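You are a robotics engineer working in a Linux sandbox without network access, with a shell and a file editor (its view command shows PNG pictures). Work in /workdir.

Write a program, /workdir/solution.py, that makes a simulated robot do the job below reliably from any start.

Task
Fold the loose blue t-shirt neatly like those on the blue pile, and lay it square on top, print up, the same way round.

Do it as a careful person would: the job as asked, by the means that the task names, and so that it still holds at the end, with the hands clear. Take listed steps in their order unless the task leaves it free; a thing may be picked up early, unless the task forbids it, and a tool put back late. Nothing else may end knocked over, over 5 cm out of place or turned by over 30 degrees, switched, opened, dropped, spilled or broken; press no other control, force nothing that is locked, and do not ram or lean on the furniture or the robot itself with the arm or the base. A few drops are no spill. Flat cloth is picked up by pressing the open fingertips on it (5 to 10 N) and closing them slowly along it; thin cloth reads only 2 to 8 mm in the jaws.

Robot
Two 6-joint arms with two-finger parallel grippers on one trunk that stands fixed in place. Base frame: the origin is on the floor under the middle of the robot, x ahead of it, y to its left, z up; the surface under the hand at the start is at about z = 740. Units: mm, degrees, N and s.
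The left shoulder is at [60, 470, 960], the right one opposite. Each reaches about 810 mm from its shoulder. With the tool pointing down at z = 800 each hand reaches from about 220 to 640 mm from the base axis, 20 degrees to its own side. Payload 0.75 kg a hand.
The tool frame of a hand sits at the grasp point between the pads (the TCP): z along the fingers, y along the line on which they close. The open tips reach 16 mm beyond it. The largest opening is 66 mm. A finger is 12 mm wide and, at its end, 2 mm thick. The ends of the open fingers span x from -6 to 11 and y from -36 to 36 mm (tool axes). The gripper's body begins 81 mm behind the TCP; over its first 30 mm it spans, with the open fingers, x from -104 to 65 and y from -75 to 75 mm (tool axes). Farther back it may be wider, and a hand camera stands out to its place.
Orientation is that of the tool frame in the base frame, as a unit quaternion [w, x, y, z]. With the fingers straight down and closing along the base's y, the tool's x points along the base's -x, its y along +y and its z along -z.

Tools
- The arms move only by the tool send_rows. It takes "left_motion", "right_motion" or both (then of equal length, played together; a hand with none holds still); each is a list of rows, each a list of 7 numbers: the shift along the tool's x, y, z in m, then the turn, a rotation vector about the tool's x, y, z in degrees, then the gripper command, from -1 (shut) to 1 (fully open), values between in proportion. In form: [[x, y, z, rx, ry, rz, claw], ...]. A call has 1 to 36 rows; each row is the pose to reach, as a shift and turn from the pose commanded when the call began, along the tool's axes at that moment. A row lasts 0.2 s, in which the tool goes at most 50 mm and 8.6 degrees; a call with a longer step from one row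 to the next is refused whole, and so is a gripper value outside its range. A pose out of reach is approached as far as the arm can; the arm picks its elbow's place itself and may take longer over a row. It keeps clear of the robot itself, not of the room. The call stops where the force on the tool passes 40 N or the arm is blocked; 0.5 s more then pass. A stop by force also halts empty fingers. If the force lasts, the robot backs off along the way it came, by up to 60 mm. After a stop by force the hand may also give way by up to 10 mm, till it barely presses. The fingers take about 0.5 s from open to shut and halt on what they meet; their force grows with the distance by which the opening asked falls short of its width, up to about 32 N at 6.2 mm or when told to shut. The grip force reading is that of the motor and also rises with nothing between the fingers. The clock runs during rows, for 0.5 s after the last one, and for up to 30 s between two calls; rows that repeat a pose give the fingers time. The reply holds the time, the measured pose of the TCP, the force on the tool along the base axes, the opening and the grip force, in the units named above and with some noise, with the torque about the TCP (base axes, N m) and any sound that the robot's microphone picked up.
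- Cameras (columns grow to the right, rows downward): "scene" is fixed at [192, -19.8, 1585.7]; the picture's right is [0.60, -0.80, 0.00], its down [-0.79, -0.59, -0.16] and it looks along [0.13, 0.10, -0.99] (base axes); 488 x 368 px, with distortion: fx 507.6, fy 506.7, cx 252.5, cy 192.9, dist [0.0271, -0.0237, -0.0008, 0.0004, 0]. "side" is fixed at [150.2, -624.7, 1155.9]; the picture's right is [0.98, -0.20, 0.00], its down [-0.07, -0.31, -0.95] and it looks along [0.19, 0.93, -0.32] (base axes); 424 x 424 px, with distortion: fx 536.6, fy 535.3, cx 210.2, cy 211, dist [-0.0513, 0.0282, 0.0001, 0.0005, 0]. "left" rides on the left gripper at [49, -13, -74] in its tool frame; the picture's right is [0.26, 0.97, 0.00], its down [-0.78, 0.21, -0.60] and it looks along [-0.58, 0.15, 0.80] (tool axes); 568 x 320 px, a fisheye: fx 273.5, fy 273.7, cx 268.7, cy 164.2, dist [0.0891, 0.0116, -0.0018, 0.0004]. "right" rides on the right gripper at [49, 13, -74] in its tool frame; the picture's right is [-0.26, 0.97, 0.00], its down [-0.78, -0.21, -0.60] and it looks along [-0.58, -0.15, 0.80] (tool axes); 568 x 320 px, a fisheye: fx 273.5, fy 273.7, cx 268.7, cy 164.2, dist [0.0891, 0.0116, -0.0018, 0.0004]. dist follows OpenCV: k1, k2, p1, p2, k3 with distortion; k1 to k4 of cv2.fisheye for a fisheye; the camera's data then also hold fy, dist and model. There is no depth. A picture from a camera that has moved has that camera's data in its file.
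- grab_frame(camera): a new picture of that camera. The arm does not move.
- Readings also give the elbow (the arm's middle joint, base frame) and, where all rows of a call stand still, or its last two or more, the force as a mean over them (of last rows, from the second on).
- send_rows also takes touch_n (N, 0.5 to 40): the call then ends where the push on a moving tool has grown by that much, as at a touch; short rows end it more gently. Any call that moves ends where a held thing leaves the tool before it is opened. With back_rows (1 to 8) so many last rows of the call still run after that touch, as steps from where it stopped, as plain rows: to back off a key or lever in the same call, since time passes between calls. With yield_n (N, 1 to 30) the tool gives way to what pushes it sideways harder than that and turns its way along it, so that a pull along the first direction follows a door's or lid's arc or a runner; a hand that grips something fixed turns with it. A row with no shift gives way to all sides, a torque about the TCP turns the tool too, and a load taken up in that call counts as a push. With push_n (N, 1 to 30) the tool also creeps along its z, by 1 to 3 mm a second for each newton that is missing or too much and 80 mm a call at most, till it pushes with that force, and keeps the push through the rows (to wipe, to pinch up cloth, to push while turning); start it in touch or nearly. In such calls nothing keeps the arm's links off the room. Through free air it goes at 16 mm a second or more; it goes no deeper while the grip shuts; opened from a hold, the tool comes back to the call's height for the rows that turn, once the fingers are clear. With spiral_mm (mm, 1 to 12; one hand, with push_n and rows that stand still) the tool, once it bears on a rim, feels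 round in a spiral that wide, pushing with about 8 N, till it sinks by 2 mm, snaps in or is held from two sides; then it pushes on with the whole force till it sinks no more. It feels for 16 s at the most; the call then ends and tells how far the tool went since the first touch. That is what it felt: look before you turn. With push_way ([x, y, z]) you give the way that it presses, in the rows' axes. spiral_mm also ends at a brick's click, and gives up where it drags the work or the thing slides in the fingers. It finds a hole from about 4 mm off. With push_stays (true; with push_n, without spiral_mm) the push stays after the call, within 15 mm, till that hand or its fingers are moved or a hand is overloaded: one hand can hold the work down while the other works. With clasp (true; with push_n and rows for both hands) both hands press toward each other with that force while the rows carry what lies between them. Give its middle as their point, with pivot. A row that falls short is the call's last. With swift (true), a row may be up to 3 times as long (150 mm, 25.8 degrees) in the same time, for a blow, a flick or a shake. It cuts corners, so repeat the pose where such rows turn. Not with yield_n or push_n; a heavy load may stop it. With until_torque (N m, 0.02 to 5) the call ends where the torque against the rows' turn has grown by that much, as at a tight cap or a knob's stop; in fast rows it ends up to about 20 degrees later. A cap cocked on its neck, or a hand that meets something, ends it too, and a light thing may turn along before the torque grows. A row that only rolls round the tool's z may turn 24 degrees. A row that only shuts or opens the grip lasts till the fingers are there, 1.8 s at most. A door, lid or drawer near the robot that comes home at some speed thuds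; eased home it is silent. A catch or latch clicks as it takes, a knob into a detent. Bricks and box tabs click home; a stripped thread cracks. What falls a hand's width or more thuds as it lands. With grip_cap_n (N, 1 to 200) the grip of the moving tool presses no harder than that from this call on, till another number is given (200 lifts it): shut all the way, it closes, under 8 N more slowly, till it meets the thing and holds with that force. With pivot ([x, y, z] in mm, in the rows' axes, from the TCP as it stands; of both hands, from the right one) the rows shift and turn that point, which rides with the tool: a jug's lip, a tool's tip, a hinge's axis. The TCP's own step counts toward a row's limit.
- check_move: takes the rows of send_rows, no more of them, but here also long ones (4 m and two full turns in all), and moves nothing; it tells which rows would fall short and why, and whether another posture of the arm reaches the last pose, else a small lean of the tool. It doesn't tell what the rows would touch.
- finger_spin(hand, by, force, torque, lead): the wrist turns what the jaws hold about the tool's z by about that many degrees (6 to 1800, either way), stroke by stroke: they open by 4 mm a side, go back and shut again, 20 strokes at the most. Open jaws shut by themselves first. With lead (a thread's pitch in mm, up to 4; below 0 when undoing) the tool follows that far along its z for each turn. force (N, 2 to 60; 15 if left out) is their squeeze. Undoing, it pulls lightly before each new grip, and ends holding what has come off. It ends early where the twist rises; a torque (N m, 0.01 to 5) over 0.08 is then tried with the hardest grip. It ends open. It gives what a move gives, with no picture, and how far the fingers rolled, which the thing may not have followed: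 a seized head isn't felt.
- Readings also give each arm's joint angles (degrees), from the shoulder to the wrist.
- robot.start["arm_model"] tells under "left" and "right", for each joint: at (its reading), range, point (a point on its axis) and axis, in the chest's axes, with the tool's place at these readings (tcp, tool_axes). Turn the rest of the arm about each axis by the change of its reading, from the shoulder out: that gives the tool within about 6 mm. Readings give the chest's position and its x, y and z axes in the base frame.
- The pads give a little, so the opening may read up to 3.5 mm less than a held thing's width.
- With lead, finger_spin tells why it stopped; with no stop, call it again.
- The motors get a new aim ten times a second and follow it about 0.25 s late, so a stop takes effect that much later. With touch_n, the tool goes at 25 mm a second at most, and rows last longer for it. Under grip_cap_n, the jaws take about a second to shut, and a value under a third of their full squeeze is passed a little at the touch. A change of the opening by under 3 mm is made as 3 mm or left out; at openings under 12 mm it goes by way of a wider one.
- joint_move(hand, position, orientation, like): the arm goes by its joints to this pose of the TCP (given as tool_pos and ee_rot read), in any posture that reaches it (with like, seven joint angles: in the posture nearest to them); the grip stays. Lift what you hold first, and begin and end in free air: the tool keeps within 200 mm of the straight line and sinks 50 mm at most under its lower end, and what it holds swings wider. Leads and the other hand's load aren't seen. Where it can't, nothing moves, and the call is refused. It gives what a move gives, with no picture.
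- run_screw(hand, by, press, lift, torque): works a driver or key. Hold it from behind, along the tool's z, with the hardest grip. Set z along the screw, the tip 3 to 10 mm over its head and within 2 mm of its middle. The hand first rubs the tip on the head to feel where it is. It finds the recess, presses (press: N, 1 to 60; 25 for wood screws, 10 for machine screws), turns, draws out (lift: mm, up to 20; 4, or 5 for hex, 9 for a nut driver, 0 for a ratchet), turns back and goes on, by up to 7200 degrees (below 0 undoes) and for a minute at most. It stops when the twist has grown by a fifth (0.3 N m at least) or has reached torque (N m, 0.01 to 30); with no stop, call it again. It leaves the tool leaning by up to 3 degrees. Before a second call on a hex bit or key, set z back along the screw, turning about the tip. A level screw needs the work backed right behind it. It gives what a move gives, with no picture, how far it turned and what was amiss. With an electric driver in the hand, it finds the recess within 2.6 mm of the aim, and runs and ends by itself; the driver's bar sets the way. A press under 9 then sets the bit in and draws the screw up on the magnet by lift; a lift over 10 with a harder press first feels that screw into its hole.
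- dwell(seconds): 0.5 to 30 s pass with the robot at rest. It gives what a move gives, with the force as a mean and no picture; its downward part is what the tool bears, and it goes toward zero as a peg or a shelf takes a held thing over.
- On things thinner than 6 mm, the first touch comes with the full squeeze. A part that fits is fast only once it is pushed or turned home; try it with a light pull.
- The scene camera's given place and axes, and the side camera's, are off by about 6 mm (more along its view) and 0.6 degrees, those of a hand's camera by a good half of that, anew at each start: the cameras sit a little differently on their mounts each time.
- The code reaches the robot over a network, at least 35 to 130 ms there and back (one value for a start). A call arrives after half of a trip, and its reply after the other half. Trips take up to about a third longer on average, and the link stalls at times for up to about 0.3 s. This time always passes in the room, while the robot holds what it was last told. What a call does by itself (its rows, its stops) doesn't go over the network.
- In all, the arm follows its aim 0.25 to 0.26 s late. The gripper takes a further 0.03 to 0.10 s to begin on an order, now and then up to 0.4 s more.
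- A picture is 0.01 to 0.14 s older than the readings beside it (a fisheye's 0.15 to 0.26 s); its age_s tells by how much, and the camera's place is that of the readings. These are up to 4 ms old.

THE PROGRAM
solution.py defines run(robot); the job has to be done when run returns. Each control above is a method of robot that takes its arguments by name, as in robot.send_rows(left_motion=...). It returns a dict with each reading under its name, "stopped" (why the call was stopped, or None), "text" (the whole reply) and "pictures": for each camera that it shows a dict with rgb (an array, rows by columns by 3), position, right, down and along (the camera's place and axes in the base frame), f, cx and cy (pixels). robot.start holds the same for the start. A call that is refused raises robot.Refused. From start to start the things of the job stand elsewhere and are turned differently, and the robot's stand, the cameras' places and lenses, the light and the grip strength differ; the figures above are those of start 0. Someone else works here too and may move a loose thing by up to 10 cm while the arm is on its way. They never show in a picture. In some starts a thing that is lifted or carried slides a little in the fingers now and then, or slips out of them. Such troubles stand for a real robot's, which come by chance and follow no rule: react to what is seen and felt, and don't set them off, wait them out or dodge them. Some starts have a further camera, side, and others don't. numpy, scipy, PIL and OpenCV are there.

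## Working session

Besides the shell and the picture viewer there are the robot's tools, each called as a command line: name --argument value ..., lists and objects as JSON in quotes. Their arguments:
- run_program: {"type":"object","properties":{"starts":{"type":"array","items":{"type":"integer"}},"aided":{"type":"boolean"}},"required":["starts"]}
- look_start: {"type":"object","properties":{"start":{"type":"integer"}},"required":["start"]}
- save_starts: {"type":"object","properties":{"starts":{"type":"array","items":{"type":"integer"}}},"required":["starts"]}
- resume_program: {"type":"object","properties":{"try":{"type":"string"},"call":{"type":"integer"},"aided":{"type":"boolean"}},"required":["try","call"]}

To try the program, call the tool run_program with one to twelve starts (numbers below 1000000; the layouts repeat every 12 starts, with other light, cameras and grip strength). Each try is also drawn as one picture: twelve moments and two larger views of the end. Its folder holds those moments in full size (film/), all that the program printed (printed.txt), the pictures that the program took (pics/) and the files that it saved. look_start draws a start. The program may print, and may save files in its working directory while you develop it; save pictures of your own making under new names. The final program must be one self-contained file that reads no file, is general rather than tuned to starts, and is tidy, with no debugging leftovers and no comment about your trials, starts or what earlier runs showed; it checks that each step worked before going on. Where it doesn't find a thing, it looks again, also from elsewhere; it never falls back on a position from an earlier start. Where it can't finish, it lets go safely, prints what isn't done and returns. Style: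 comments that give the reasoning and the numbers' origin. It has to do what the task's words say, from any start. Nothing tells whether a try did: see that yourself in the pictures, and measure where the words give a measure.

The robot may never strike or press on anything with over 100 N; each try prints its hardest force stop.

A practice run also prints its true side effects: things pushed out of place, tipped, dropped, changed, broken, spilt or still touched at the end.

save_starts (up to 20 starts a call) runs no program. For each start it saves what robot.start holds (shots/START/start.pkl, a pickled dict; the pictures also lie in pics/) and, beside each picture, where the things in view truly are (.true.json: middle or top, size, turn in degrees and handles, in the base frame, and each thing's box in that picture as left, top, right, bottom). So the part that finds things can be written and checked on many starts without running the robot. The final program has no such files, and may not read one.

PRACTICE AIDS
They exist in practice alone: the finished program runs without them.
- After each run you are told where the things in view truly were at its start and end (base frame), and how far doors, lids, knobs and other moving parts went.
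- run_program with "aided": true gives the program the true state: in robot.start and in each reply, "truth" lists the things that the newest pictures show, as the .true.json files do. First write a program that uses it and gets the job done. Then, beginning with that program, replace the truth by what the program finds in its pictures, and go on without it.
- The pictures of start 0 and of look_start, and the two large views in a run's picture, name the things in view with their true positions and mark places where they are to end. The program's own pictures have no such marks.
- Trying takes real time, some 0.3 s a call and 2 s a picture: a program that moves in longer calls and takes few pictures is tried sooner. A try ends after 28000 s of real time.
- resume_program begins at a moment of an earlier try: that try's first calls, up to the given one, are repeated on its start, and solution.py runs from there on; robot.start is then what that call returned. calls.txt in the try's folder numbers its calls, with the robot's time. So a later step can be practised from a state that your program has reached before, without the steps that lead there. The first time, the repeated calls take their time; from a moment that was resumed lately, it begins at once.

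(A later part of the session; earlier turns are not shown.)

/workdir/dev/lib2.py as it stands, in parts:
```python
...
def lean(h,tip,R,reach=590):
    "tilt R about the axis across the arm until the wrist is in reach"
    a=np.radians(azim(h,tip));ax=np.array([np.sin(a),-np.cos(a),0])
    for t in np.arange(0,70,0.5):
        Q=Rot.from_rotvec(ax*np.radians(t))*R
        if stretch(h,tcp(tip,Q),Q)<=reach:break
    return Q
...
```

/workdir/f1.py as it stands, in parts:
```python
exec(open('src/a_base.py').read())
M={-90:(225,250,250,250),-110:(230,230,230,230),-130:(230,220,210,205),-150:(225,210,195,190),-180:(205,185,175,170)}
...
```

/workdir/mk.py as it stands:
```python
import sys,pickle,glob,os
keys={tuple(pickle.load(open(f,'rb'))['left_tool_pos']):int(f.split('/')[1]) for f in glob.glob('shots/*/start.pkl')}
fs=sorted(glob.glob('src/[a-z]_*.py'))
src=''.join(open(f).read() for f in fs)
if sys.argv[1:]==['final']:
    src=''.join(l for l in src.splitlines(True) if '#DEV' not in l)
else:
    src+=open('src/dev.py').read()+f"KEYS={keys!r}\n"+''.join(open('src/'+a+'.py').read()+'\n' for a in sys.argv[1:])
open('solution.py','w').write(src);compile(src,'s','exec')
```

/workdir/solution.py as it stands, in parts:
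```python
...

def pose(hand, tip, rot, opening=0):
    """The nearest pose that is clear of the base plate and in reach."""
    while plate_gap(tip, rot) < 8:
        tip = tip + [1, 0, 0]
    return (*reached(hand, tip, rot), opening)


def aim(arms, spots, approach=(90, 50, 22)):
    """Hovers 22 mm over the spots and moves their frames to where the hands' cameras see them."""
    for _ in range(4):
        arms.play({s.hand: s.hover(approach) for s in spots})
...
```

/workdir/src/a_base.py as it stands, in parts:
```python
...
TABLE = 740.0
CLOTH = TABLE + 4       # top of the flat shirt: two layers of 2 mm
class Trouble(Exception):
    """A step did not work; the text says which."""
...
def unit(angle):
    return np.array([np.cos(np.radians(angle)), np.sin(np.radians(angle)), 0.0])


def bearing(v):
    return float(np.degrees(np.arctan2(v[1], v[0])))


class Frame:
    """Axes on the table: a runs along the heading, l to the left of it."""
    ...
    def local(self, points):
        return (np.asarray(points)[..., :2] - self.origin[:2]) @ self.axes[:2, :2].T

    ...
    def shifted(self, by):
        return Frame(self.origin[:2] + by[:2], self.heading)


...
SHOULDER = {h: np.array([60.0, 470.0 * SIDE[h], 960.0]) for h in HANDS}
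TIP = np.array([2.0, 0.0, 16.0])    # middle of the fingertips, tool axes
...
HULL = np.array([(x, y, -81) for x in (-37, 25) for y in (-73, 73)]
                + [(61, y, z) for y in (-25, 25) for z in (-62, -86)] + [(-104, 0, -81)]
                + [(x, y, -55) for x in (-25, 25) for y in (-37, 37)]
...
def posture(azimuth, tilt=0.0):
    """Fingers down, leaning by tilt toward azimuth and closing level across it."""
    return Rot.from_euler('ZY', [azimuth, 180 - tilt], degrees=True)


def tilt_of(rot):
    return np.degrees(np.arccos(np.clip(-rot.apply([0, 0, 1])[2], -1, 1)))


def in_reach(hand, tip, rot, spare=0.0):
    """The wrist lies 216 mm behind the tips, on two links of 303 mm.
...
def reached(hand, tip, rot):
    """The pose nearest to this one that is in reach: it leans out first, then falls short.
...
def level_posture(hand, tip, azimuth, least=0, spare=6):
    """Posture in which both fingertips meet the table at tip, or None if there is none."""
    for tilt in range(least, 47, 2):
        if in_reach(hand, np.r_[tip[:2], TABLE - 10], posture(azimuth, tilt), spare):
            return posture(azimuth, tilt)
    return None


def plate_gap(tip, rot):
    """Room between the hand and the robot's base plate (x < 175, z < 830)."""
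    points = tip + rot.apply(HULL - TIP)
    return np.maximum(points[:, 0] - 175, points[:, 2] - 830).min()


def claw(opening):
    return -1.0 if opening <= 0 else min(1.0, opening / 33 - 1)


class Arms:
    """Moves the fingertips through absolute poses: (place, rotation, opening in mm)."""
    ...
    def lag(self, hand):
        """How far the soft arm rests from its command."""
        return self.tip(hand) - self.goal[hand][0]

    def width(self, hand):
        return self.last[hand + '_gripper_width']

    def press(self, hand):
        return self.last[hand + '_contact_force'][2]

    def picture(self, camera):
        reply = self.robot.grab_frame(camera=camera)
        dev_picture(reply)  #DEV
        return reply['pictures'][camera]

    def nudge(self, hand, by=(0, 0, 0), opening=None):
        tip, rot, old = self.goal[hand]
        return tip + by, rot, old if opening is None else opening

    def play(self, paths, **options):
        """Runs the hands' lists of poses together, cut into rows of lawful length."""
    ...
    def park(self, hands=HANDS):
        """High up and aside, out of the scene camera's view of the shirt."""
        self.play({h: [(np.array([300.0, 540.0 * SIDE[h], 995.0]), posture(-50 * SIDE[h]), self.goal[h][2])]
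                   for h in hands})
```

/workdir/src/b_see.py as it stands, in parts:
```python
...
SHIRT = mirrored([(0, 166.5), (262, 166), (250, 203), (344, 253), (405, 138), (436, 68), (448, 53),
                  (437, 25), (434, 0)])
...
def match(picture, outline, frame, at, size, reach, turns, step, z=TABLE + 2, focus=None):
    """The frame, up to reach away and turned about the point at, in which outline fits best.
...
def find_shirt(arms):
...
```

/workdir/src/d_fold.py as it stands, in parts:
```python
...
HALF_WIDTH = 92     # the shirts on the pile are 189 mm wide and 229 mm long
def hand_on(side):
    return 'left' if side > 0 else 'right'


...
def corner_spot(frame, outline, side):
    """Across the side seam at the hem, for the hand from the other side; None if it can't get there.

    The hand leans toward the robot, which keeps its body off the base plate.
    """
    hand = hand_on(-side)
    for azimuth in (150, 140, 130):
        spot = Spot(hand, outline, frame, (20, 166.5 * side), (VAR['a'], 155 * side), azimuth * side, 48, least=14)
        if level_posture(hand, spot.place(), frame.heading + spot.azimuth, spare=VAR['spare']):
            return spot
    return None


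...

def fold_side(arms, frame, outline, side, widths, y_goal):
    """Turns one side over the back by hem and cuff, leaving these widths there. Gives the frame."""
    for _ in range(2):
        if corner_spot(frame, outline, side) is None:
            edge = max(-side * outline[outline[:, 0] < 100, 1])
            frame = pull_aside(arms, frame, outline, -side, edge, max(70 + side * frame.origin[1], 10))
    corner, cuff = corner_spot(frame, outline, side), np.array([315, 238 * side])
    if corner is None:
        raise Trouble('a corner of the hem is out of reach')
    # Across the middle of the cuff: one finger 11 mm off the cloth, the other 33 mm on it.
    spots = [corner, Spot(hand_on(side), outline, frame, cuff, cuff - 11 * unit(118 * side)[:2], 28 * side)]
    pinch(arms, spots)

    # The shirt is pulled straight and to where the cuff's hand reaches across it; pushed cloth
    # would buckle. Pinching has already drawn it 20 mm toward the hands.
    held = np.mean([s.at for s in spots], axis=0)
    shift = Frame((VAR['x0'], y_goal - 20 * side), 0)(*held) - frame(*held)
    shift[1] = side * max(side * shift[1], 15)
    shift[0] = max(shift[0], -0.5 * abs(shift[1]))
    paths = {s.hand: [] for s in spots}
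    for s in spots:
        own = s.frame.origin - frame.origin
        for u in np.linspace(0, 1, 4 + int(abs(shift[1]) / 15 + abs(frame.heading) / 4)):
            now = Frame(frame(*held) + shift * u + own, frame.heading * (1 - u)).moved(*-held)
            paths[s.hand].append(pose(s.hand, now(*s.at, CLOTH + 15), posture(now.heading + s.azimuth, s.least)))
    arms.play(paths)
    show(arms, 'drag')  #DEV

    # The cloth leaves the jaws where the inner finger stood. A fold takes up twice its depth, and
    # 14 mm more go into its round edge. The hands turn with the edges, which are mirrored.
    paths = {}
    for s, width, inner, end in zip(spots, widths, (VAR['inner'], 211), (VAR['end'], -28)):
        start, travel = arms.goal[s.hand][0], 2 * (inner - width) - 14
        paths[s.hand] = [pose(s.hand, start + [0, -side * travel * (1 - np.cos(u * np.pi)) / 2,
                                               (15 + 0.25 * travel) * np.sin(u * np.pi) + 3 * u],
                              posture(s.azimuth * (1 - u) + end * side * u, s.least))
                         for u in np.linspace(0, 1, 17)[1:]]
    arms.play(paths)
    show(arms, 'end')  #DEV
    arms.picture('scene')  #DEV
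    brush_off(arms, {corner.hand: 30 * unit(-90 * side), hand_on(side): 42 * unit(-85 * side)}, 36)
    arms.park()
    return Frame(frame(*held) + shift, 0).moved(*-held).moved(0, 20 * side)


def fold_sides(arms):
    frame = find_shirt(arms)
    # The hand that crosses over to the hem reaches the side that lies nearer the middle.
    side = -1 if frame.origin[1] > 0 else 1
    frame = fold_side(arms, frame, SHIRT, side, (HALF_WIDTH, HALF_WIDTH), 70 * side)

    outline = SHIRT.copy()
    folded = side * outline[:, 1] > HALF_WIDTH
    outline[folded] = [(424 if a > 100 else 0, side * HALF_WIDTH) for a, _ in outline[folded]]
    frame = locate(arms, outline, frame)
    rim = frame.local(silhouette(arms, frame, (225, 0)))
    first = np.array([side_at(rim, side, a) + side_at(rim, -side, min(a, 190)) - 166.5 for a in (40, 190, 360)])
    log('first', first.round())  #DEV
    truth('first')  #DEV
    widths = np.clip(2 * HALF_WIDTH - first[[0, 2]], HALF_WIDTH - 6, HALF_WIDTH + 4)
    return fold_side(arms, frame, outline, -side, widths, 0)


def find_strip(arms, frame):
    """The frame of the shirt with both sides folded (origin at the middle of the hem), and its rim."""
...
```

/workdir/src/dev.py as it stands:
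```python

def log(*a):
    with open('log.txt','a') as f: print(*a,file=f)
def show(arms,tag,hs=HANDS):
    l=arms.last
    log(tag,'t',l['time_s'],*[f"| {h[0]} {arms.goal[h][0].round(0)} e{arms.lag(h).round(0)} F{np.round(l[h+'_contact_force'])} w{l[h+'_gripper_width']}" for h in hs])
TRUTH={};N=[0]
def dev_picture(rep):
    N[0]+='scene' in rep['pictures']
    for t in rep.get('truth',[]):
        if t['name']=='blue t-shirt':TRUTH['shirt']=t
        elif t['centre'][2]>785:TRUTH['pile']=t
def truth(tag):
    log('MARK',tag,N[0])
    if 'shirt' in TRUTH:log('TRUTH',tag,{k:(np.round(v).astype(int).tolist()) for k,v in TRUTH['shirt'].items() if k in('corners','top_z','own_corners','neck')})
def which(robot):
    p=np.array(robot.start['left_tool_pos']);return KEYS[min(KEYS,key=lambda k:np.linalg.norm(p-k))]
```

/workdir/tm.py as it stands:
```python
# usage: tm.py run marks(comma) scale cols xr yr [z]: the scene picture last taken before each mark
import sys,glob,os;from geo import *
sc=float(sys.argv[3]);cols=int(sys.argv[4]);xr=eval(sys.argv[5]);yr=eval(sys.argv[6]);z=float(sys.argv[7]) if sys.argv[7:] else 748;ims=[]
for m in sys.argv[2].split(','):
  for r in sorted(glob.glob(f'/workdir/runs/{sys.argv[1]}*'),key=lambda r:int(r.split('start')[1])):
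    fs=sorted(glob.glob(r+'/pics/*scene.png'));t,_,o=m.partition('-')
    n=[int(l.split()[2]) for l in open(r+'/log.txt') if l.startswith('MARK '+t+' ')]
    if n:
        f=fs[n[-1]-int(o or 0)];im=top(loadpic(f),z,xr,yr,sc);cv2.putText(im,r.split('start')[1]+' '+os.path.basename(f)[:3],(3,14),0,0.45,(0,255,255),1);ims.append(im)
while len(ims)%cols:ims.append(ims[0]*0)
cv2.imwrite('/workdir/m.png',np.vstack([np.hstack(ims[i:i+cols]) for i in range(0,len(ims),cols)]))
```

View /workdir/m.png

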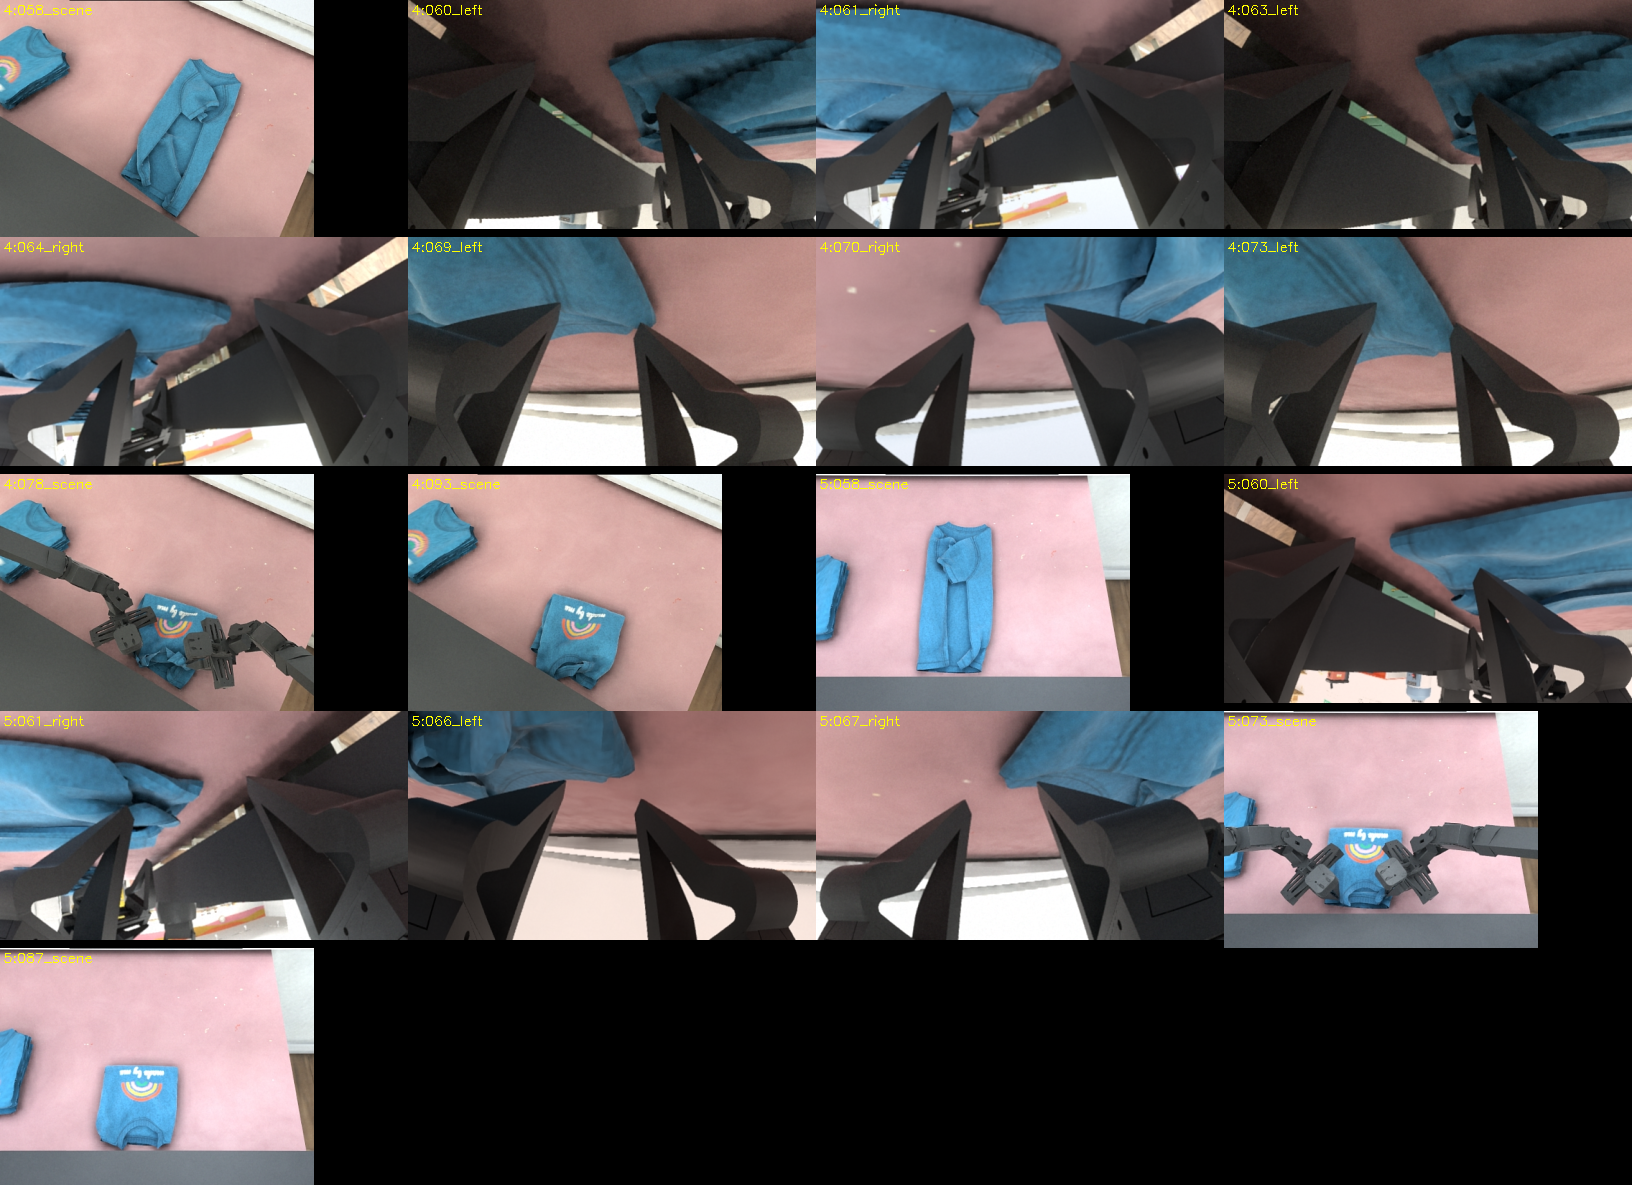

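```bash
cd /workdir && python - <<'EOF'
import re
a=open('src/a_base.py').read()
a=a.replace('''    """Posture in which both fingertips meet the table at tip, or None if there is none."""
    for tilt in range(least, 47, 2):''','''    """Posture in which both fingertips meet the table at tip, or None if there is none."""
    for tilt in range(least, 39, 2):''')
a=a.replace('''def claw(opening):''','''def pose(hand, tip, rot, opening=0):
    """The nearest pose that is in reach and keeps the 13 mm from the plate that the robot asks for."""
    for _ in range(3):
        while plate_gap(tip, rot) < 13:
            tip = tip + [1, 0, 0]
        tip, rot = reached(hand, tip, rot)
    return tip, rot, opening


def claw(opening):''')
open('src/a_base.py','w').write(a)
EOF
cat > src/c_grip.py <<'EOF'

# ---------------------------------------------------------------- gripping

class Spot:
    """A place at the cloth's edge, and how a hand stands over it.

    The joints' readings are off by a centimetre or two at the tips, differently in each posture.
    The hand's camera shares that error, so a close-up of the spot gives the frame in which this
    hand, in this posture, truly meets it.

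    edge is the point of the outline to look at and at the place for the tips, both in the frame.
    The tips meet something at the height top, and the outline lies at the height z.
    """

    def __init__(self, hand, outline, frame, edge, at, azimuth, opening=44, top=CLOTH, z=TABLE + 2, least=0):
        self.hand, self.outline, self.frame = hand, outline, frame
        self.edge, self.at = np.array(edge, float), np.array(at, float)
        self.azimuth, self.opening, self.top, self.z, self.least = azimuth, opening, top, z, least
        self.rot, self.lag, self.rise = None, np.zeros(3), 0.0

    def place(self, z=0.0):
        return self.frame(*self.at, z)

    def stand(self, spare=6):
        """Chooses the posture. Far out, the hand turns toward its arm's line, along which it can lean."""
        if self.rot is not None and in_reach(self.hand, self.place(TABLE - 10), self.rot):
            return
        wish = self.frame.heading + self.azimuth
        toward = np.sign(bearing(self.place() - SHOULDER[self.hand]) - wish)
        options = [(turn, level_posture(self.hand, self.place(), wish + toward * turn, self.least, spare))
                   for turn in range(0, 36, 5)]
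        options = [(turn + tilt_of(rot), turn, rot) for turn, rot in options if rot is not None]
        if not options:
            raise Trouble('a place to grip is out of reach')
        _, turn, self.rot = min(options, key=lambda option: option[0])
        self.azimuth += toward * turn

    def above(self, heights):
        self.stand()
        return [pose(self.hand, self.place(self.top + self.rise + up) - self.lag, self.rot, self.opening)
                for up in heights]

    def look(self, arms):
        """Moves the frame to where the hand's camera sees the outline. Gives how far that was."""
        frame, fit = match(arms.picture(self.hand), self.outline, self.frame, self.edge, 80, 36,
                           range(-12, 13, 2), 1, z=self.z + self.rise, focus=40)
        shift = frame(*self.edge) - self.frame(*self.edge)
        log('  look', self.hand, shift[:2].round(), round(frame.heading - self.frame.heading), round(fit, 2), 'lag', arms.lag(self.hand).round(), 'tilt', tilt_of(self.rot).round(), 'az', self.azimuth, 'rise', round(self.rise))  #DEV
        if fit < 0.7:
            raise Trouble('the cloth is not where it was seen')
        self.frame = self.frame.shifted(shift)
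        return np.linalg.norm(shift)


def press_down(arms, hands, force):
    """Lowers the hands until they read that force; the arm gives about 1 mm for each newton."""
    for _ in range(6):
        short = {h: force - arms.press(h) for h in hands}
        short = {h: n for h, n in short.items() if (n > 1.5 or arms.lag(h)[2] < 8) and arms.lag(h)[2] < 18}
        if not short:
            return
        arms.play({h: [pose(h, *arms.nudge(h, (0, 0, -np.clip(1.1 * n, 3, 7))))] for h, n in short.items()})


def touch(arms, spots, force, within=6, approach=(90, 50, 24)):
    """Sets the open tips on the spots, by the hands' cameras.

    The camera looks at a slant, so a wrong height puts the cloth in a wrong place. The look from
    above is therefore checked by one taken in touch, where the height is known.
    """
    arms.play({s.hand: s.above(approach) for s in spots})
    for s in spots:
        s.look(arms)
        # Pressing makes the tips skid about 2 mm away from the shoulder.
        s.lag = arms.lag(s.hand) * [1, 1, 0] + 2 * unit(bearing(s.place() - SHOULDER[s.hand]))
    for _ in range(4):
        arms.play({s.hand: s.above((22, 12, 3, -7)) for s in spots})
        press_down(arms, [s.hand for s in spots], force)
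        show(arms, 'down', [s.hand for s in spots])  #DEV
        again = []
        for s in spots:
            s.rise, s.lag = arms.tip(s.hand)[2] - s.top, arms.lag(s.hand) * [1, 1, 0]
            s.look(arms)
            miss = (s.above([0])[0][0] - arms.goal[s.hand][0])[:2]
            log('  miss', s.hand, miss.round())  #DEV
            if np.linalg.norm(miss) > within:
                again.append(s)
        spots = again
        if not spots:
            return
        arms.play({s.hand: [pose(s.hand, *arms.nudge(s.hand, (0, 0, 38)))] for s in spots})
    raise Trouble('the cloth could not be aimed at')


def pinch(arms, spots):
    """Presses the open tips on the spots and shuts them; a hand that got nothing tries again."""
    approach = (90, 50, 24)
    for force in (12, 14, 16):      # as read; some of it is the joints' friction
        touch(arms, spots, force, approach=approach)
        got = {s.hand: s.frame.local(arms.tip(s.hand)) for s in spots}
        arms.play({s.hand: [arms.nudge(s.hand, opening=0)] for s in spots}, grip_cap_n=25)
        show(arms, 'shut', got)  #DEV
        for s in spots:
            s.got = got[s.hand]
        # Empty jaws read 0; one fold of this cloth reads more than 1 mm.
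        spots, approach = [s for s in spots if arms.width(s.hand) < 0.6], (24,)
        if not spots:
            return
        log('MISS', [s.hand for s in spots])  #DEV
        arms.play({s.hand: [arms.nudge(s.hand, (0, 0, 38), s.opening)] for s in spots})
    raise Trouble('the cloth could not be pinched')


def let_go(arms, hands, opening=30):
    arms.play({h: [pose(h, *arms.nudge(h, (0, 0, up), opening)) for up in (0, 20, 50, 90)] for h in hands})


def brush_off(arms, ways, opening, gap=9):
    """Lets go of an edge that has been turned over.

    What lay in the jaws is curled right round and would fall back on itself, so the open fingers
    go on just over the cloth and brush it flat. Touching would push the cloth into a pleat, so
    its level is felt first. The hands then come down to their height from above, since on the
    way up the joints' friction leaves them a centimetre too low.
    """
    def at_height(hand, z):
        return pose(hand, *arms.nudge(hand, (0, 0, z - arms.goal[hand][0][2])))

    arms.play({h: [at_height(h, CLOTH + 2)] for h in ways})
    press_down(arms, ways, 8)
    level = {h: arms.tip(h)[2] + gap for h in ways}
    show(arms, 'felt', ways)  #DEV
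    arms.play({h: [at_height(h, level[h] + up) for up in VAR['hop']] for h in ways})
    log('  brush', [round(arms.tip(h)[2] - level[h] + gap) for h in ways])  #DEV
    for step in (0, 1 / 3, 1 / 3, 1 / 3):
        arms.play({h: [pose(h, *arms.nudge(h, way * step + [0, 0, np.clip(level[h] - arms.tip(h)[2], -5, 2)], opening[h]))]
                   for h, way in ways.items()})
        log('  brush', [round(arms.tip(h)[2] - level[h] + gap) for h in ways])  #DEV
    arms.play({h: [pose(h, *arms.nudge(h, way * on + [0, 0, up])) for on, up in ((0.2, 20), (0.2, 50), (0, 90))]
               for h, way in ways.items()})
EOF
python - <<'EOF'
d=open('/workdir/src/d_fold.py').read()
d=d.replace("for azimuth in (150, 140, 130):","for azimuth in (150, 140, 130, 120):")
d=d.replace("(VAR['a'], 155 * side), azimuth * side, 48, least=14)","(VAR['a'], VAR['l'] * side), azimuth * side, VAR['open'], least=14)")
d=d.replace("def fold_side(arms, frame, outline, side, widths, y_goal):","def fold_side(arms, frame, outline, side, widths, station):")
d=d.replace("Frame((VAR['x0'], y_goal - 20 * side), 0)(*held)","Frame((station[0], station[1] - 20 * side), 0)(*held)")
d=d.replace("(HALF_WIDTH, HALF_WIDTH), 70 * side)","(HALF_WIDTH, HALF_WIDTH), (220, 70 * side))").replace("-side, widths, 0)","-side, widths, (208, 0))")
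d=d.replace("now(*s.at, CLOTH + 15), posture","now(*s.got, CLOTH + 15 + s.rise), posture")
d=d.replace("start, travel = arms.goal[s.hand][0], 2 * (inner - width) - 14","start, travel = arms.goal[s.hand][0], 2 * (inner + side * (s.got - s.at)[1] - width) - 14\n        roll = np.radians(VAR['roll']) * side * (s is corner)")
d=d.replace("posture(s.azimuth * (1 - u) + end * side * u, s.least))","Rot.from_rotvec([roll * u, 0, 0]) * posture(s.azimuth * (1 - u) + end * side * u, s.least))")
d=d.replace("hand_on(side): 42 * unit(-85 * side)}, 36)","hand_on(side): 42 * unit(-85 * side)}, {corner.hand: VAR['bo'], hand_on(side): 36})")
d=d.replace("    arms.picture('scene')  #DEV\n    brush_off(arms, {corner","    arms.picture(corner.hand)  #DEV\n    brush_off(arms, {corner")
d=d.replace("hand_on(side): 36})\n","hand_on(side): 36})\n    arms.picture(corner.hand)  #DEV\n")
open('/workdir/src/d_fold.py','w').write(d)
EOF
cat > src/x3.py <<'EOF'
VAR={}
def run(robot):
    arms=Arms(robot);k=which(robot);VAR.update(a=28,spare=12,inner=144,end=185,land=-5,l=155,open=48,roll=0,bo=36,hop=(20,8,0))
    VAR.update([{},dict(roll=35,bo=22),dict(l=160,open=36,inner=152,bo=26)][k%3]);log(VAR)
    try:
        arms.park();F,rim=find_strip(arms,fold_sides(arms))
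    except Trouble as e:
        log('TROUBLE',e);print(e)
EOF
python mk.py x3
```

```text
(no output)
```

run_program --starts '[0,1,2,3,4,5,6,7,8]' --aided true

```text
start 0: the program ran to its end; ended at 66 s after 57 calls; force stops 0; side effects: none; picture: runs/022_start0/film.png
truly, at the start (base frame, mm): blue t-shirt middle [457.0, -1.0, 742.0], its own corners (two of the hem, then the upper outer ends) [[304.0, -242.0, 742.0], [180.0, 67.0, 742.0], [469.0, 276.0, 743.0], [657.0, -192.0, 743.0]], the middle of its top edge [645.0, 75.0, 742.0], 100% lying open; folded blue t-shirt middle [363.0, 419.0, 792.0], turned -88.0 degrees; folded blue t-shirt middle [376.0, 420.0, 771.0], turned -87.0 degrees; folded blue t-shirt middle [369.0, 423.0, 750.0], turned -90.0 degrees
truly, at the end (base frame, mm): blue t-shirt middle [431.0, 25.0, 749.0], its own corners (two of the hem, then the upper outer ends) [[204.0, -8.0, 756.0], [231.0, 46.0, 760.0], [524.0, -29.0, 749.0], [531.0, 87.0, 759.0]], the middle of its top edge [630.0, 22.0, 742.0], 48% lying open; folded blue t-shirt middle [363.0, 419.0, 792.0], turned -88.0 degrees; folded blue t-shirt middle [376.0, 420.0, 771.0], turned -87.0 degrees; folded blue t-shirt middle [369.0, 423.0, 750.0], turned -90.0 degrees

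start 1: the program ran to its end; ended at 19 s after 22 calls; force stops 0; side effects: print tee is still touched; picture: runs/022_start1/film.png
truly, at the start (base frame, mm): blue t-shirt middle [432.0, 64.0, 742.0], its own corners (two of the hem, then the upper outer ends) [[191.0, -89.0, 742.0], [211.0, 244.0, 742.0], [562.0, 309.0, 743.0], [532.0, -195.0, 743.0]], the middle of its top edge [635.0, 52.0, 742.0], 100% lying open
truly, at the end (base frame, mm): blue t-shirt middle [433.0, 63.0, 742.0], its own corners (two of the hem, then the upper outer ends) [[194.0, -90.0, 742.0], [210.0, 242.0, 742.0], [562.0, 309.0, 742.0], [535.0, -193.0, 742.0]], the middle of its top edge [635.0, 52.0, 742.0], 100% lying open
the cloth could not be aimed at

start 2: the program ran to its end; ended at 68 s after 61 calls; force stops 0; side effects: none; picture: runs/022_start2/film.png
truly, at the start (base frame, mm): blue t-shirt middle [458.0, 93.0, 742.0], its own corners (two of the hem, then the upper outer ends) [[243.0, -95.0, 742.0], [212.0, 237.0, 742.0], [549.0, 355.0, 743.0], [596.0, -148.0, 743.0]], the middle of its top edge [660.0, 112.0, 742.0], 100% lying open
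truly, at the end (base frame, mm): blue t-shirt middle [426.0, -20.0, 748.0], its own corners (two of the hem, then the upper outer ends) [[228.0, -57.0, 757.0], [221.0, -16.0, 748.0], [517.0, -59.0, 765.0], [509.0, 43.0, 748.0]], the middle of its top edge [624.0, -1.0, 742.0], 49% lying open; folded blue t-shirt middle [398.0, 500.0, 792.0], turned -115.0 degrees; folded blue t-shirt middle [405.0, 496.0, 771.0], turned -113.0 degrees; folded blue t-shirt middle [401.0, 506.0, 750.0], turned -116.0 degrees

start 3: the program ran to its end; ended at 54 s after 56 calls; force stops 0; side effects: print tee is still touched; picture: runs/022_start3/film.png
truly, at the start (base frame, mm): blue t-shirt middle [438.0, 28.0, 742.0], its own corners (two of the hem, then the upper outer ends) [[197.0, -123.0, 742.0], [218.0, 209.0, 742.0], [569.0, 273.0, 743.0], [537.0, -231.0, 743.0]], the middle of its top edge [641.0, 16.0, 742.0], 100% lying open; folded blue t-shirt middle [375.0, 505.0, 792.0], turned -114.0 degrees
truly, at the end (base frame, mm): blue t-shirt middle [446.0, -19.0, 746.0], its own corners (two of the hem, then the upper outer ends) [[252.0, -83.0, 746.0], [220.0, 111.0, 742.0], [559.0, 197.0, 742.0], [559.0, -16.0, 749.0]], the middle of its top edge [643.0, -50.0, 742.0], 75% lying open; folded blue t-shirt middle [382.0, 501.0, 771.0], turned -113.0 degrees; folded blue t-shirt middle [375.0, 505.0, 792.0], turned -114.0 degrees; folded blue t-shirt middle [378.0, 510.0, 750.0], turned -116.0 degrees
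the cloth could not be aimed at

start 4: the program ran to its end; ended at 67 s after 61 calls; force stops 0; side effects: none; picture: runs/022_start4/film.png
truly, at the start (base frame, mm): blue t-shirt middle [451.0, 41.0, 742.0], its own corners (two of the hem, then the upper outer ends) [[212.0, -115.0, 742.0], [228.0, 218.0, 742.0], [578.0, 287.0, 743.0], [554.0, -217.0, 743.0]], the middle of its top edge [654.0, 31.0, 742.0], 100% lying open; folded blue t-shirt middle [339.0, 468.0, 792.0], turned -106.0 degrees; folded blue t-shirt middle [347.0, 460.0, 771.0], turned -105.0 degrees; folded blue t-shirt middle [342.0, 469.0, 750.0], turned -108.0 degrees
truly, at the end (base frame, mm): blue t-shirt middle [439.0, -16.0, 748.0], its own corners (two of the hem, then the upper outer ends) [[232.0, -67.0, 749.0], [255.0, 4.0, 753.0], [543.0, -43.0, 752.0], [532.0, 34.0, 748.0]], the middle of its top edge [639.0, -1.0, 742.0], 54% lying open; folded blue t-shirt middle [339.0, 468.0, 792.0], turned -106.0 degrees; folded blue t-shirt middle [347.0, 460.0, 771.0], turned -105.0 degrees; folded blue t-shirt middle [342.0, 469.0, 750.0], turned -108.0 degrees

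start 5: the program ran to its end; ended at 72 s after 66 calls; force stops 0; side effects: none; picture: runs/022_start5/film.png
truly, at the start (base frame, mm): blue t-shirt middle [446.0, -66.0, 742.0], its own corners (two of the hem, then the upper outer ends) [[228.0, -250.0, 742.0], [202.0, 82.0, 742.0], [541.0, 194.0, 743.0], [580.0, -308.0, 743.0]], the middle of its top edge [648.0, -50.0, 742.0], 100% lying open; folded blue t-shirt middle [395.0, 393.0, 792.0], turned -90.0 degrees
truly, at the end (base frame, mm): blue t-shirt middle [442.0, 4.0, 747.0], its own corners (two of the hem, then the upper outer ends) [[222.0, -8.0, 755.0], [245.0, 42.0, 754.0], [554.0, -33.0, 751.0], [539.0, 45.0, 754.0]], the middle of its top edge [640.0, -17.0, 742.0], 56% lying open; folded blue t-shirt middle [395.0, 393.0, 792.0], turned -90.0 degrees; folded blue t-shirt middle [407.0, 392.0, 771.0], turned -89.0 degrees; folded blue t-shirt middle [399.0, 396.0, 750.0], turned -92.0 degrees

start 6: the program ran to its end; ended at 67 s after 55 calls; force stops 0; side effects: none; picture: runs/022_start6/film.png
truly, at the start (base frame, mm): blue t-shirt middle [444.0, -66.0, 742.0], its own corners (two of the hem, then the upper outer ends) [[216.0, -238.0, 742.0], [209.0, 95.0, 742.0], [553.0, 189.0, 743.0], [565.0, -316.0, 743.0]], the middle of its top edge [647.0, -61.0, 742.0], 100% lying open; folded blue t-shirt middle [398.0, 495.0, 792.0], turned -70.0 degrees; folded blue t-shirt middle [409.0, 496.0, 771.0], turned -69.0 degrees; folded blue t-shirt middle [402.0, 501.0, 750.0], turned -72.0 degrees
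truly, at the end (base frame, mm): blue t-shirt middle [423.0, 12.0, 748.0], its own corners (two of the hem, then the upper outer ends) [[204.0, -34.0, 759.0], [239.0, 37.0, 763.0], [518.0, -35.0, 754.0], [506.0, 69.0, 757.0]], the middle of its top edge [622.0, 3.0, 742.0], 52% lying open; folded blue t-shirt middle [398.0, 495.0, 792.0], turned -70.0 degrees; folded blue t-shirt middle [409.0, 496.0, 771.0], turned -69.0 degrees; folded blue t-shirt middle [402.0, 501.0, 750.0], turned -72.0 degrees

start 7: the program ran to its end; ended at 76 s after 71 calls; force stops 0; side effects: none; picture: runs/022_start7/film.png
truly, at the start (base frame, mm): blue t-shirt middle [430.0, 40.0, 742.0], its own corners (two of the hem, then the upper outer ends) [[189.0, -111.0, 742.0], [210.0, 221.0, 742.0], [561.0, 285.0, 743.0], [528.0, -219.0, 743.0]], the middle of its top edge [633.0, 28.0, 742.0], 100% lying open; folded blue t-shirt middle [377.0, 409.0, 792.0], turned -80.0 degrees; folded blue t-shirt middle [389.0, 415.0, 771.0], turned -79.0 degrees; folded blue t-shirt middle [382.0, 419.0, 750.0], turned -82.0 degrees
truly, at the end (base frame, mm): blue t-shirt middle [447.0, -16.0, 747.0], its own corners (two of the hem, then the upper outer ends) [[241.0, -66.0, 763.0], [241.0, 13.0, 751.0], [558.0, -36.0, 761.0], [552.0, 39.0, 751.0]], the middle of its top edge [645.0, -20.0, 742.0], 54% lying open; folded blue t-shirt middle [377.0, 409.0, 792.0], turned -80.0 degrees; folded blue t-shirt middle [389.0, 415.0, 771.0], turned -79.0 degrees; folded blue t-shirt middle [382.0, 419.0, 750.0], turned -82.0 degrees

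start 8: the program ran to its end; ended at 81 s after 71 calls; force stops 0; side effects: none; picture: runs/022_start8/film.png
truly, at the start (base frame, mm): blue t-shirt middle [428.0, -39.0, 742.0], its own corners (two of the hem, then the upper outer ends) [[205.0, -217.0, 742.0], [188.0, 115.0, 742.0], [530.0, 219.0, 743.0], [556.0, -285.0, 743.0]], the middle of its top edge [631.0, -28.0, 742.0], 100% lying open; folded blue t-shirt middle [408.0, 385.0, 792.0], turned -69.0 degrees; folded blue t-shirt middle [419.0, 384.0, 771.0], turned -67.0 degrees; folded blue t-shirt middle [412.0, 388.0, 750.0], turned -70.0 degrees
truly, at the end (base frame, mm): blue t-shirt middle [444.0, 17.0, 748.0], its own corners (two of the hem, then the upper outer ends) [[222.0, -18.0, 768.0], [264.0, 38.0, 747.0], [566.0, -16.0, 745.0], [542.0, 66.0, 757.0]], the middle of its top edge [639.0, 12.0, 742.0], 51% lying open; folded blue t-shirt middle [408.0, 385.0, 792.0], turned -69.0 degrees; folded blue t-shirt middle [419.0, 384.0, 771.0], turned -67.0 degrees; folded blue t-shirt middle [412.0, 388.0, 750.0], turned -70.0 degrees
```

```bash
cd /workdir; grep -H -E "TROUBLE|SHORT|MISS|^first|^strip" runs/022*/log.txt | cut -c10-150; for i in 0 1; do cut -c1-140 runs/022_start$i/log.txt | grep -v TRUTH; done; python tm.py 022 first,second 2 6 "(170,690)" "(-250,250)"
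```

```text
start0/log.txt:first [42. 94. 96.]
start0/log.txt:strip [227.  10.] 1.0 len 426.0 w [147, 179, 185, 180, 165]
start1/log.txt:TROUBLE the cloth could not be aimed at
start2/log.txt:first [36. 92. 92.]
start2/log.txt:strip [225. -32.] 5.3 len 416.0 w [132, 183, 192, 185, 160]
start3/log.txt:first [13. 82. 94.]
start3/log.txt:TROUBLE the cloth could not be aimed at
start4/log.txt:first [66. 90. 90.]
start4/log.txt:strip [218. -24.] 3.4 len 431.0 w [171, 198, 200, 193, 175]
start5/log.txt:first [ 58.  98. 110.]
start5/log.txt:strip [222.  17.] -3.5 len 440.0 w [178, 197, 201, 202, 197]
start6/log.txt:first [44. 94. 96.]
start6/log.txt:strip [232.   9.] -0.2 len 423.0 w [167, 202, 195, 188, 170]
start7/log.txt:first [26. 84. 83.]
start7/log.txt:SHORT ['right hand out of reach, approached as far as the arm can: row 1 (row 1: joint 6 at its end (1 is at the shoulder); sh
start7/log.txt:strip [223. -21.] 1.3 len 429.0 w [160, 188, 193, 193, 193]
start8/log.txt:SHORT ["right hand out of reach, approached as far as the arm can: row 16 (row 16: the arm would meet the robot's body; short 
start8/log.txt:first [ 46.  87. 106.]
start8/log.txt:strip [226.  13.] 1.4 len 421.0 w [158, 185, 191, 197, 192]
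{'a': 28, 'spare': 12, 'inner': 144, 'end': 185, 'land': -5, 'l': 155, 'open': 48, 'roll': 0, 'bo': 36, 'hop': (20, 8, 0)}
shirt [250. -94.] 21.5 0.98
  look right [-8.  4.] 2 1.0 lag [3. 2. 2.] tilt 14.0 az 150.0 rise 0
  look left [-15.   4.] 6 0.99 lag [ 2. -3.  7.] tilt 0.0 az 28.0 rise 0
down t 9.3 | r [214.  60. 733.] e[-0.  3. 10.] F[ -4. -12.  12.] w48.0 | l [445. 243. 730.] e[ 4. -3. 11.] F[-7.  5. 17.] w43.5
  look right [-1.  3.] 2 1.0 lag [-0.  3. 10.] tilt 14.0 az 150.0 rise -1
  miss right [-3.  4.]
  look left [1. 1.] 4 0.99 lag [ 4. -3. 11.] tilt 0.0 az 28.0 rise -3
  miss left [1. 0.]
shut t 11.5 | r [214.  60. 733.] e[ 2.  5. 11.] F[ -6. -11.  12.] w2.8 | l [445. 243. 730.] e[ 6. -6. 11.] F[-2.  2. 11.] w3.0
drag t 15.1 | l [525. 283. 756.] e[-3. -2.  1.] F[-12.   4.   4.] w3.0 | r [249. 208. 758.] e[ 2. -2. -9.] F[ 5. 13. -3.] w2.5
end t 19.1 | l [525.  59. 759.] e[0. 0. 1.] F[-12.  10.   3.] w2.8 | r [249. 127. 761.] e[2. 3. 3.] F[2. 5. 2.] w2.5
felt t 22.4 | r [280. 127. 734.] e[-5. 10. 12.] F[ 4. 12. 10.] w2.5 | l [525.  59. 735.] e[ 4. -3. 11.] F[11. -8.  9.] w2.8
  brush [3, 7]
  brush [4, 7]
  brush [3, 14]
  brush [4, 9]
  brush [4, 10]
locate [226.  70.] -2.0 0.89
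first [42. 94. 96.]
MARK first 3
  look left [-2.  2.] -2 0.99 lag [ 4. -1.  6.] tilt 14.0 az -140.0 rise 0
  look right [-10.   9.] 0 0.99 lag [3. 4. 7.] tilt 0.0 az -28.0 rise 0
down t 40.1 | l [245. -81. 728.] e[ 3. -4. 14.] F[-6. 14. 13.] w47.2 | r [ 523. -165.  730.] e[ 4.  5. 11.] F[-9. -6. 12.] w44.0
  look left [-3. -7.] -2 1.0 lag [ 3. -4. 14.] tilt 14.0 az -140.0 rise -2
  miss left [-4. -6.]
  look right [0. 2.] 2 0.99 lag [ 4.  5. 11.] tilt 0.0 az -28.0 rise -3
  miss right [2. 2.]
down t 43.3 | l [244. -86. 731.] e[ 0. -3. 11.] F[-6. 14. 11.] w47.5
  look left [-1.  0.] -2 0.99 lag [ 0. -3. 11.] tilt 14.0 az -140.0 rise -2
  miss left [-2. -1.]
shut t 45.4 | l [244. -86. 731.] e[ 2. -5. 10.] F[-5. 10.  9.] w3.0 | r [ 523. -165.  730.] e[ 5.  8. 12.] F[-5. -2. 11.] w3.2
drag t 47.4 | l [ 232. -138.  757.] e[4. 0. 1.] F[ 4. -7.  2.] w3.0 | r [ 517. -199.  756.] e[ -5.   2. -12.] F[14.  9. -5.] w3.2
end t 51.2 | l [232. -59. 760.] e[1. 1. 0.] F[-1.  2.  1.] w3.0 | r [517.  36. 759.] e[1. 0. 5.] F[-5. -6.  3.] w3.0
felt t 55.3 | l [232. -59. 733.] e[ 3. -2. 10.] F[-7. 17. 11.] w3.0 | r [517.  36. 739.] e[ 5.  5. 11.] F[8. 9. 8.] w3.2
  brush [8, 7]
  brush [8, 7]
  brush [0, 13]
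  brush [2, 10]
  brush [4, 7]
strip [227.  10.] 1.0 len 426.0 w [147, 179, 185, 180, 165]
MARK second 4
{'a': 28, 'spare': 12, 'inner': 144, 'end': 185, 'land': -5, 'l': 155, 'open': 48, 'roll': 35, 'bo': 22, 'hop': (20, 8, 0)}
shirt [192.  77.] -3.5 0.98
  look left [  5. -11.] -4 1.0 lag [ 2. -0.  2.] tilt 14.0 az -150.0 rise 0
  look right [ 8. -0.] -6 0.99 lag [1. 4. 4.] tilt 0.0 az -28.0 rise 0
down t 9.2 | l [234. -89. 732.] e[-8. -3.  8.] F[-11.  22.  13.] w46.4 | r [ 503. -176.  730.] e[ 1.  5. 12.] F[-10.  -6.  13.] w43.6
  look left [-2. -3.] -4 0.99 lag [-8. -3.  8.] tilt 14.0 az -150.0 rise -4
  miss left [-12.  -3.]
  look right [ 2. -0.] -6 0.99 lag [ 1.  5. 12.] tilt 0.0 az -28.0 rise -2
  miss right [3. 0.]
down t 12.3 | l [233. -92. 730.] e[-6. -2. 10.] F[-8. 19. 14.] w46.8
  look left [ 2. -1.] -4 0.99 lag [-6. -2. 10.] tilt 14.0 az -150.0 rise -4
  miss left [-11.  -1.]
down t 15.3 | l [234. -93. 730.] e[-7. -3. 10.] F[-10.  23.  14.] w46.1
  look left [ 1. -1.] -2 0.99 lag [-7. -3. 10.] tilt 14.0 az -150.0 rise -4
  miss left [-10.  -1.]
down t 18.3 | l [234. -94. 730.] e[-6. -2. 10.] F[-10.  22.  14.] w46.1
  look left [-1.  1.] -4 0.99 lag [-6. -2. 10.] tilt 14.0 az -150.0 rise -4
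  miss left [-12.   0.]
TROUBLE the cloth could not be aimed at
```

View /workdir/m.png

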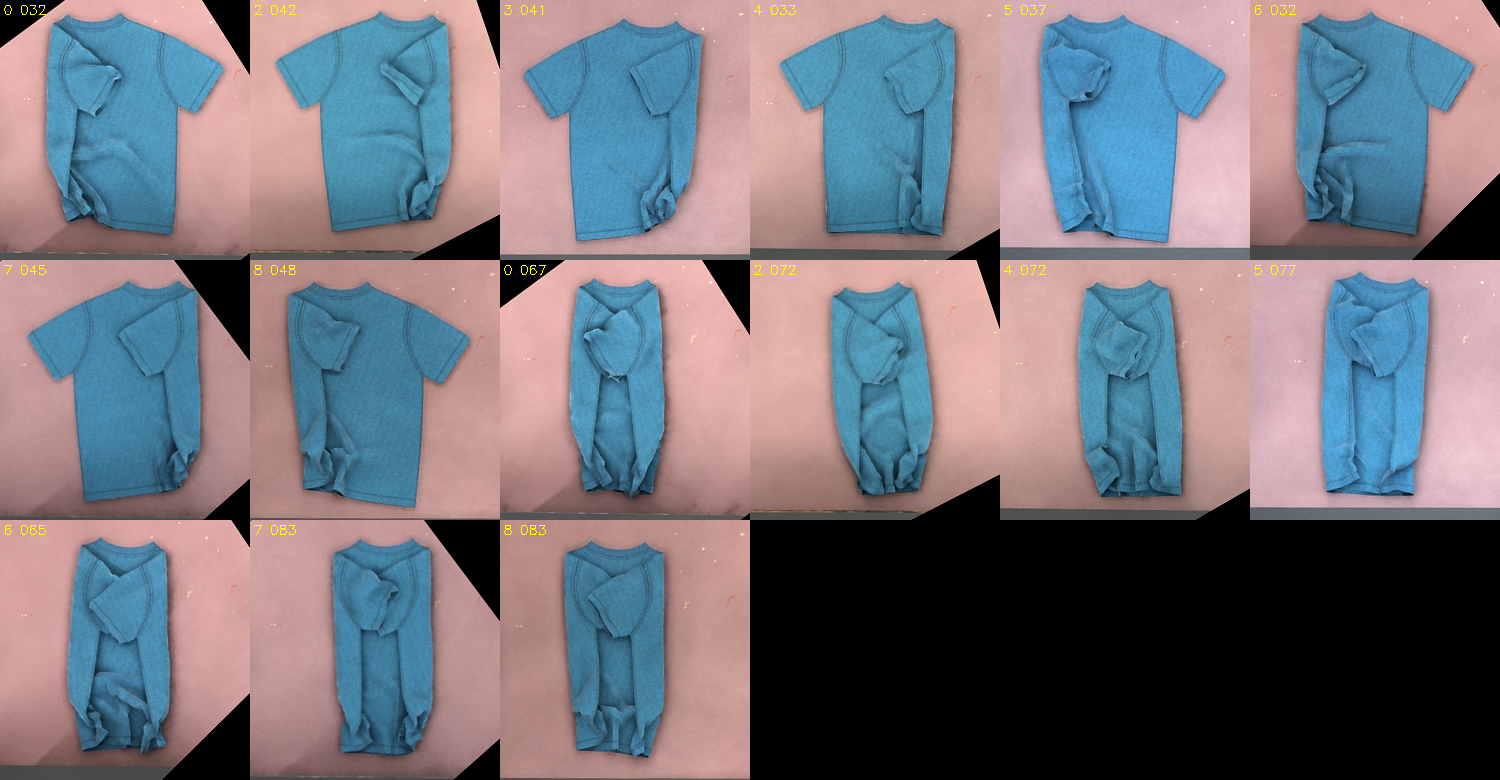

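```bash
cd /workdir && python - <<'EOF'
c=open('src/c_grip.py').read()
i=c.index("    arms.play({h: [at_height(h, level[h] + up) for up in VAR['hop']]");j=c.index("        log('  brush', [round(arms.tip(h)[2] - level[h] + gap) for h in ways])  #DEV\n    arms.play({h: [pose(h, *arms.nudge(h, way * on")
c=c[:i]+'''    outward = {h: way @ (arms.tip(h) - SHOULDER[h]) > 0 for h, way in ways.items()}
    arms.play({h: [at_height(h, level[h] + up) for up in ((20, 8, 0) if outward[h] else (6,))] for h in ways})
    for step in (0, 0, 1 / 3, 1 / 3, 1 / 3):
        arms.play({h: [pose(h, *arms.nudge(h, way * step + [0, 0, np.clip(level[h] - arms.tip(h)[2], -5, 2 if outward[h] else 8)], opening[h]))]
                   for h, way in ways.items()})
'''+c[j:]
open('src/c_grip.py','w').write(c)
a=open('src/a_base.py').read()
a=a.replace("[(-104, 0, -81)]","[(-104, 0, -100)]")
open('src/a_base.py','w').write(a)
EOF
cat > src/x4.py <<'EOF'
VAR={}
import re
def rows_of(arms,h,poses):
    tip0,rot0,_=arms.goal[h];back,tcp0=rot0.inv(),tip0-rot0.apply(TIP)
    return [[*(back.apply(tip-rot.apply(TIP)-tcp0)/1000).tolist(),*(back*rot).as_rotvec(degrees=True).tolist(),0.4] for tip,rot in poses]
def probe(arms):
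    rng=np.random.default_rng(0);h='left';xs=np.arange(310,170,-4)
    arms.play({h:[(np.array([330,150,900.]),posture(-140,10),48)]})
    for i in range(150):
        az=rng.uniform(-195,-110);t=rng.uniform(0,30);lean=rng.uniform(0,40);z=rng.uniform(725,765)
        rot=Rot.from_rotvec(unit(-72-90)*np.radians(lean))*posture(az,t)
        r=arms.robot.check_move(left_motion=rows_of(arms,h,[(np.array([x,20,z]),rot) for x in xs]))
        with open('raw.txt','a') as f:print(az,t,lean,z,r['text'].replace('\n',' / '),file=f)
    arms.park()
def flip(arms,s,side,travel,az1,way,op):
    start=arms.goal[s.hand][0].copy();start[2]=CLOTH+s.rise+8;F=s.frame
    arms.play({s.hand:[pose(s.hand,start+F.axes[1]*(-side*travel*(1-np.cos(u*np.pi))/2)+[0,0,(15+0.25*travel)*np.sin(u*np.pi)+10*u],posture(F.heading+s.azimuth*(1-u)+az1*u,s.least)) for u in np.linspace(0,1,17)]})
    show(arms,'end',[s.hand])
    if way:brush_off(arms,{s.hand:way*unit(F.heading-90*side)},{s.hand:op},gap=10)
    else:let_go(arms,[s.hand],24)
    arms.park([s.hand])
def run(robot):
    arms=Arms(robot);k=which(robot)
    try:
        arms.park()
        if k==1:probe(arms)
        F=find_shirt(arms);side=1 if F.origin[1]>0 else -1;h=hand_on(side)
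        s=Spot(h,SHIRT,F,(20,166.5*side),(28,157*side),-180*side,44,least=16);s.stand=lambda:None;s.rot=posture(F.heading+s.azimuth,16)
        pinch(arms,[s]);flip(arms,s,side,2*(141-92)-14+10,(-180+(0,15)[k//2%2])*side,(0,30)[k%2],36)
        arms.picture('scene');truth('first')
        cuff=np.array([315,238*side]);s=Spot(h,SHIRT,F,cuff,cuff-11*unit(118*side)[:2],28*side)
        pinch(arms,[s]);flip(arms,s,side,2*(211-92)-14+15,-28*side,42,36)
        arms.picture('scene');truth('second')
    except Trouble as e:
        log('TROUBLE',e);print(e)
EOF
python mk.py x4
```

```text
(no output)
```

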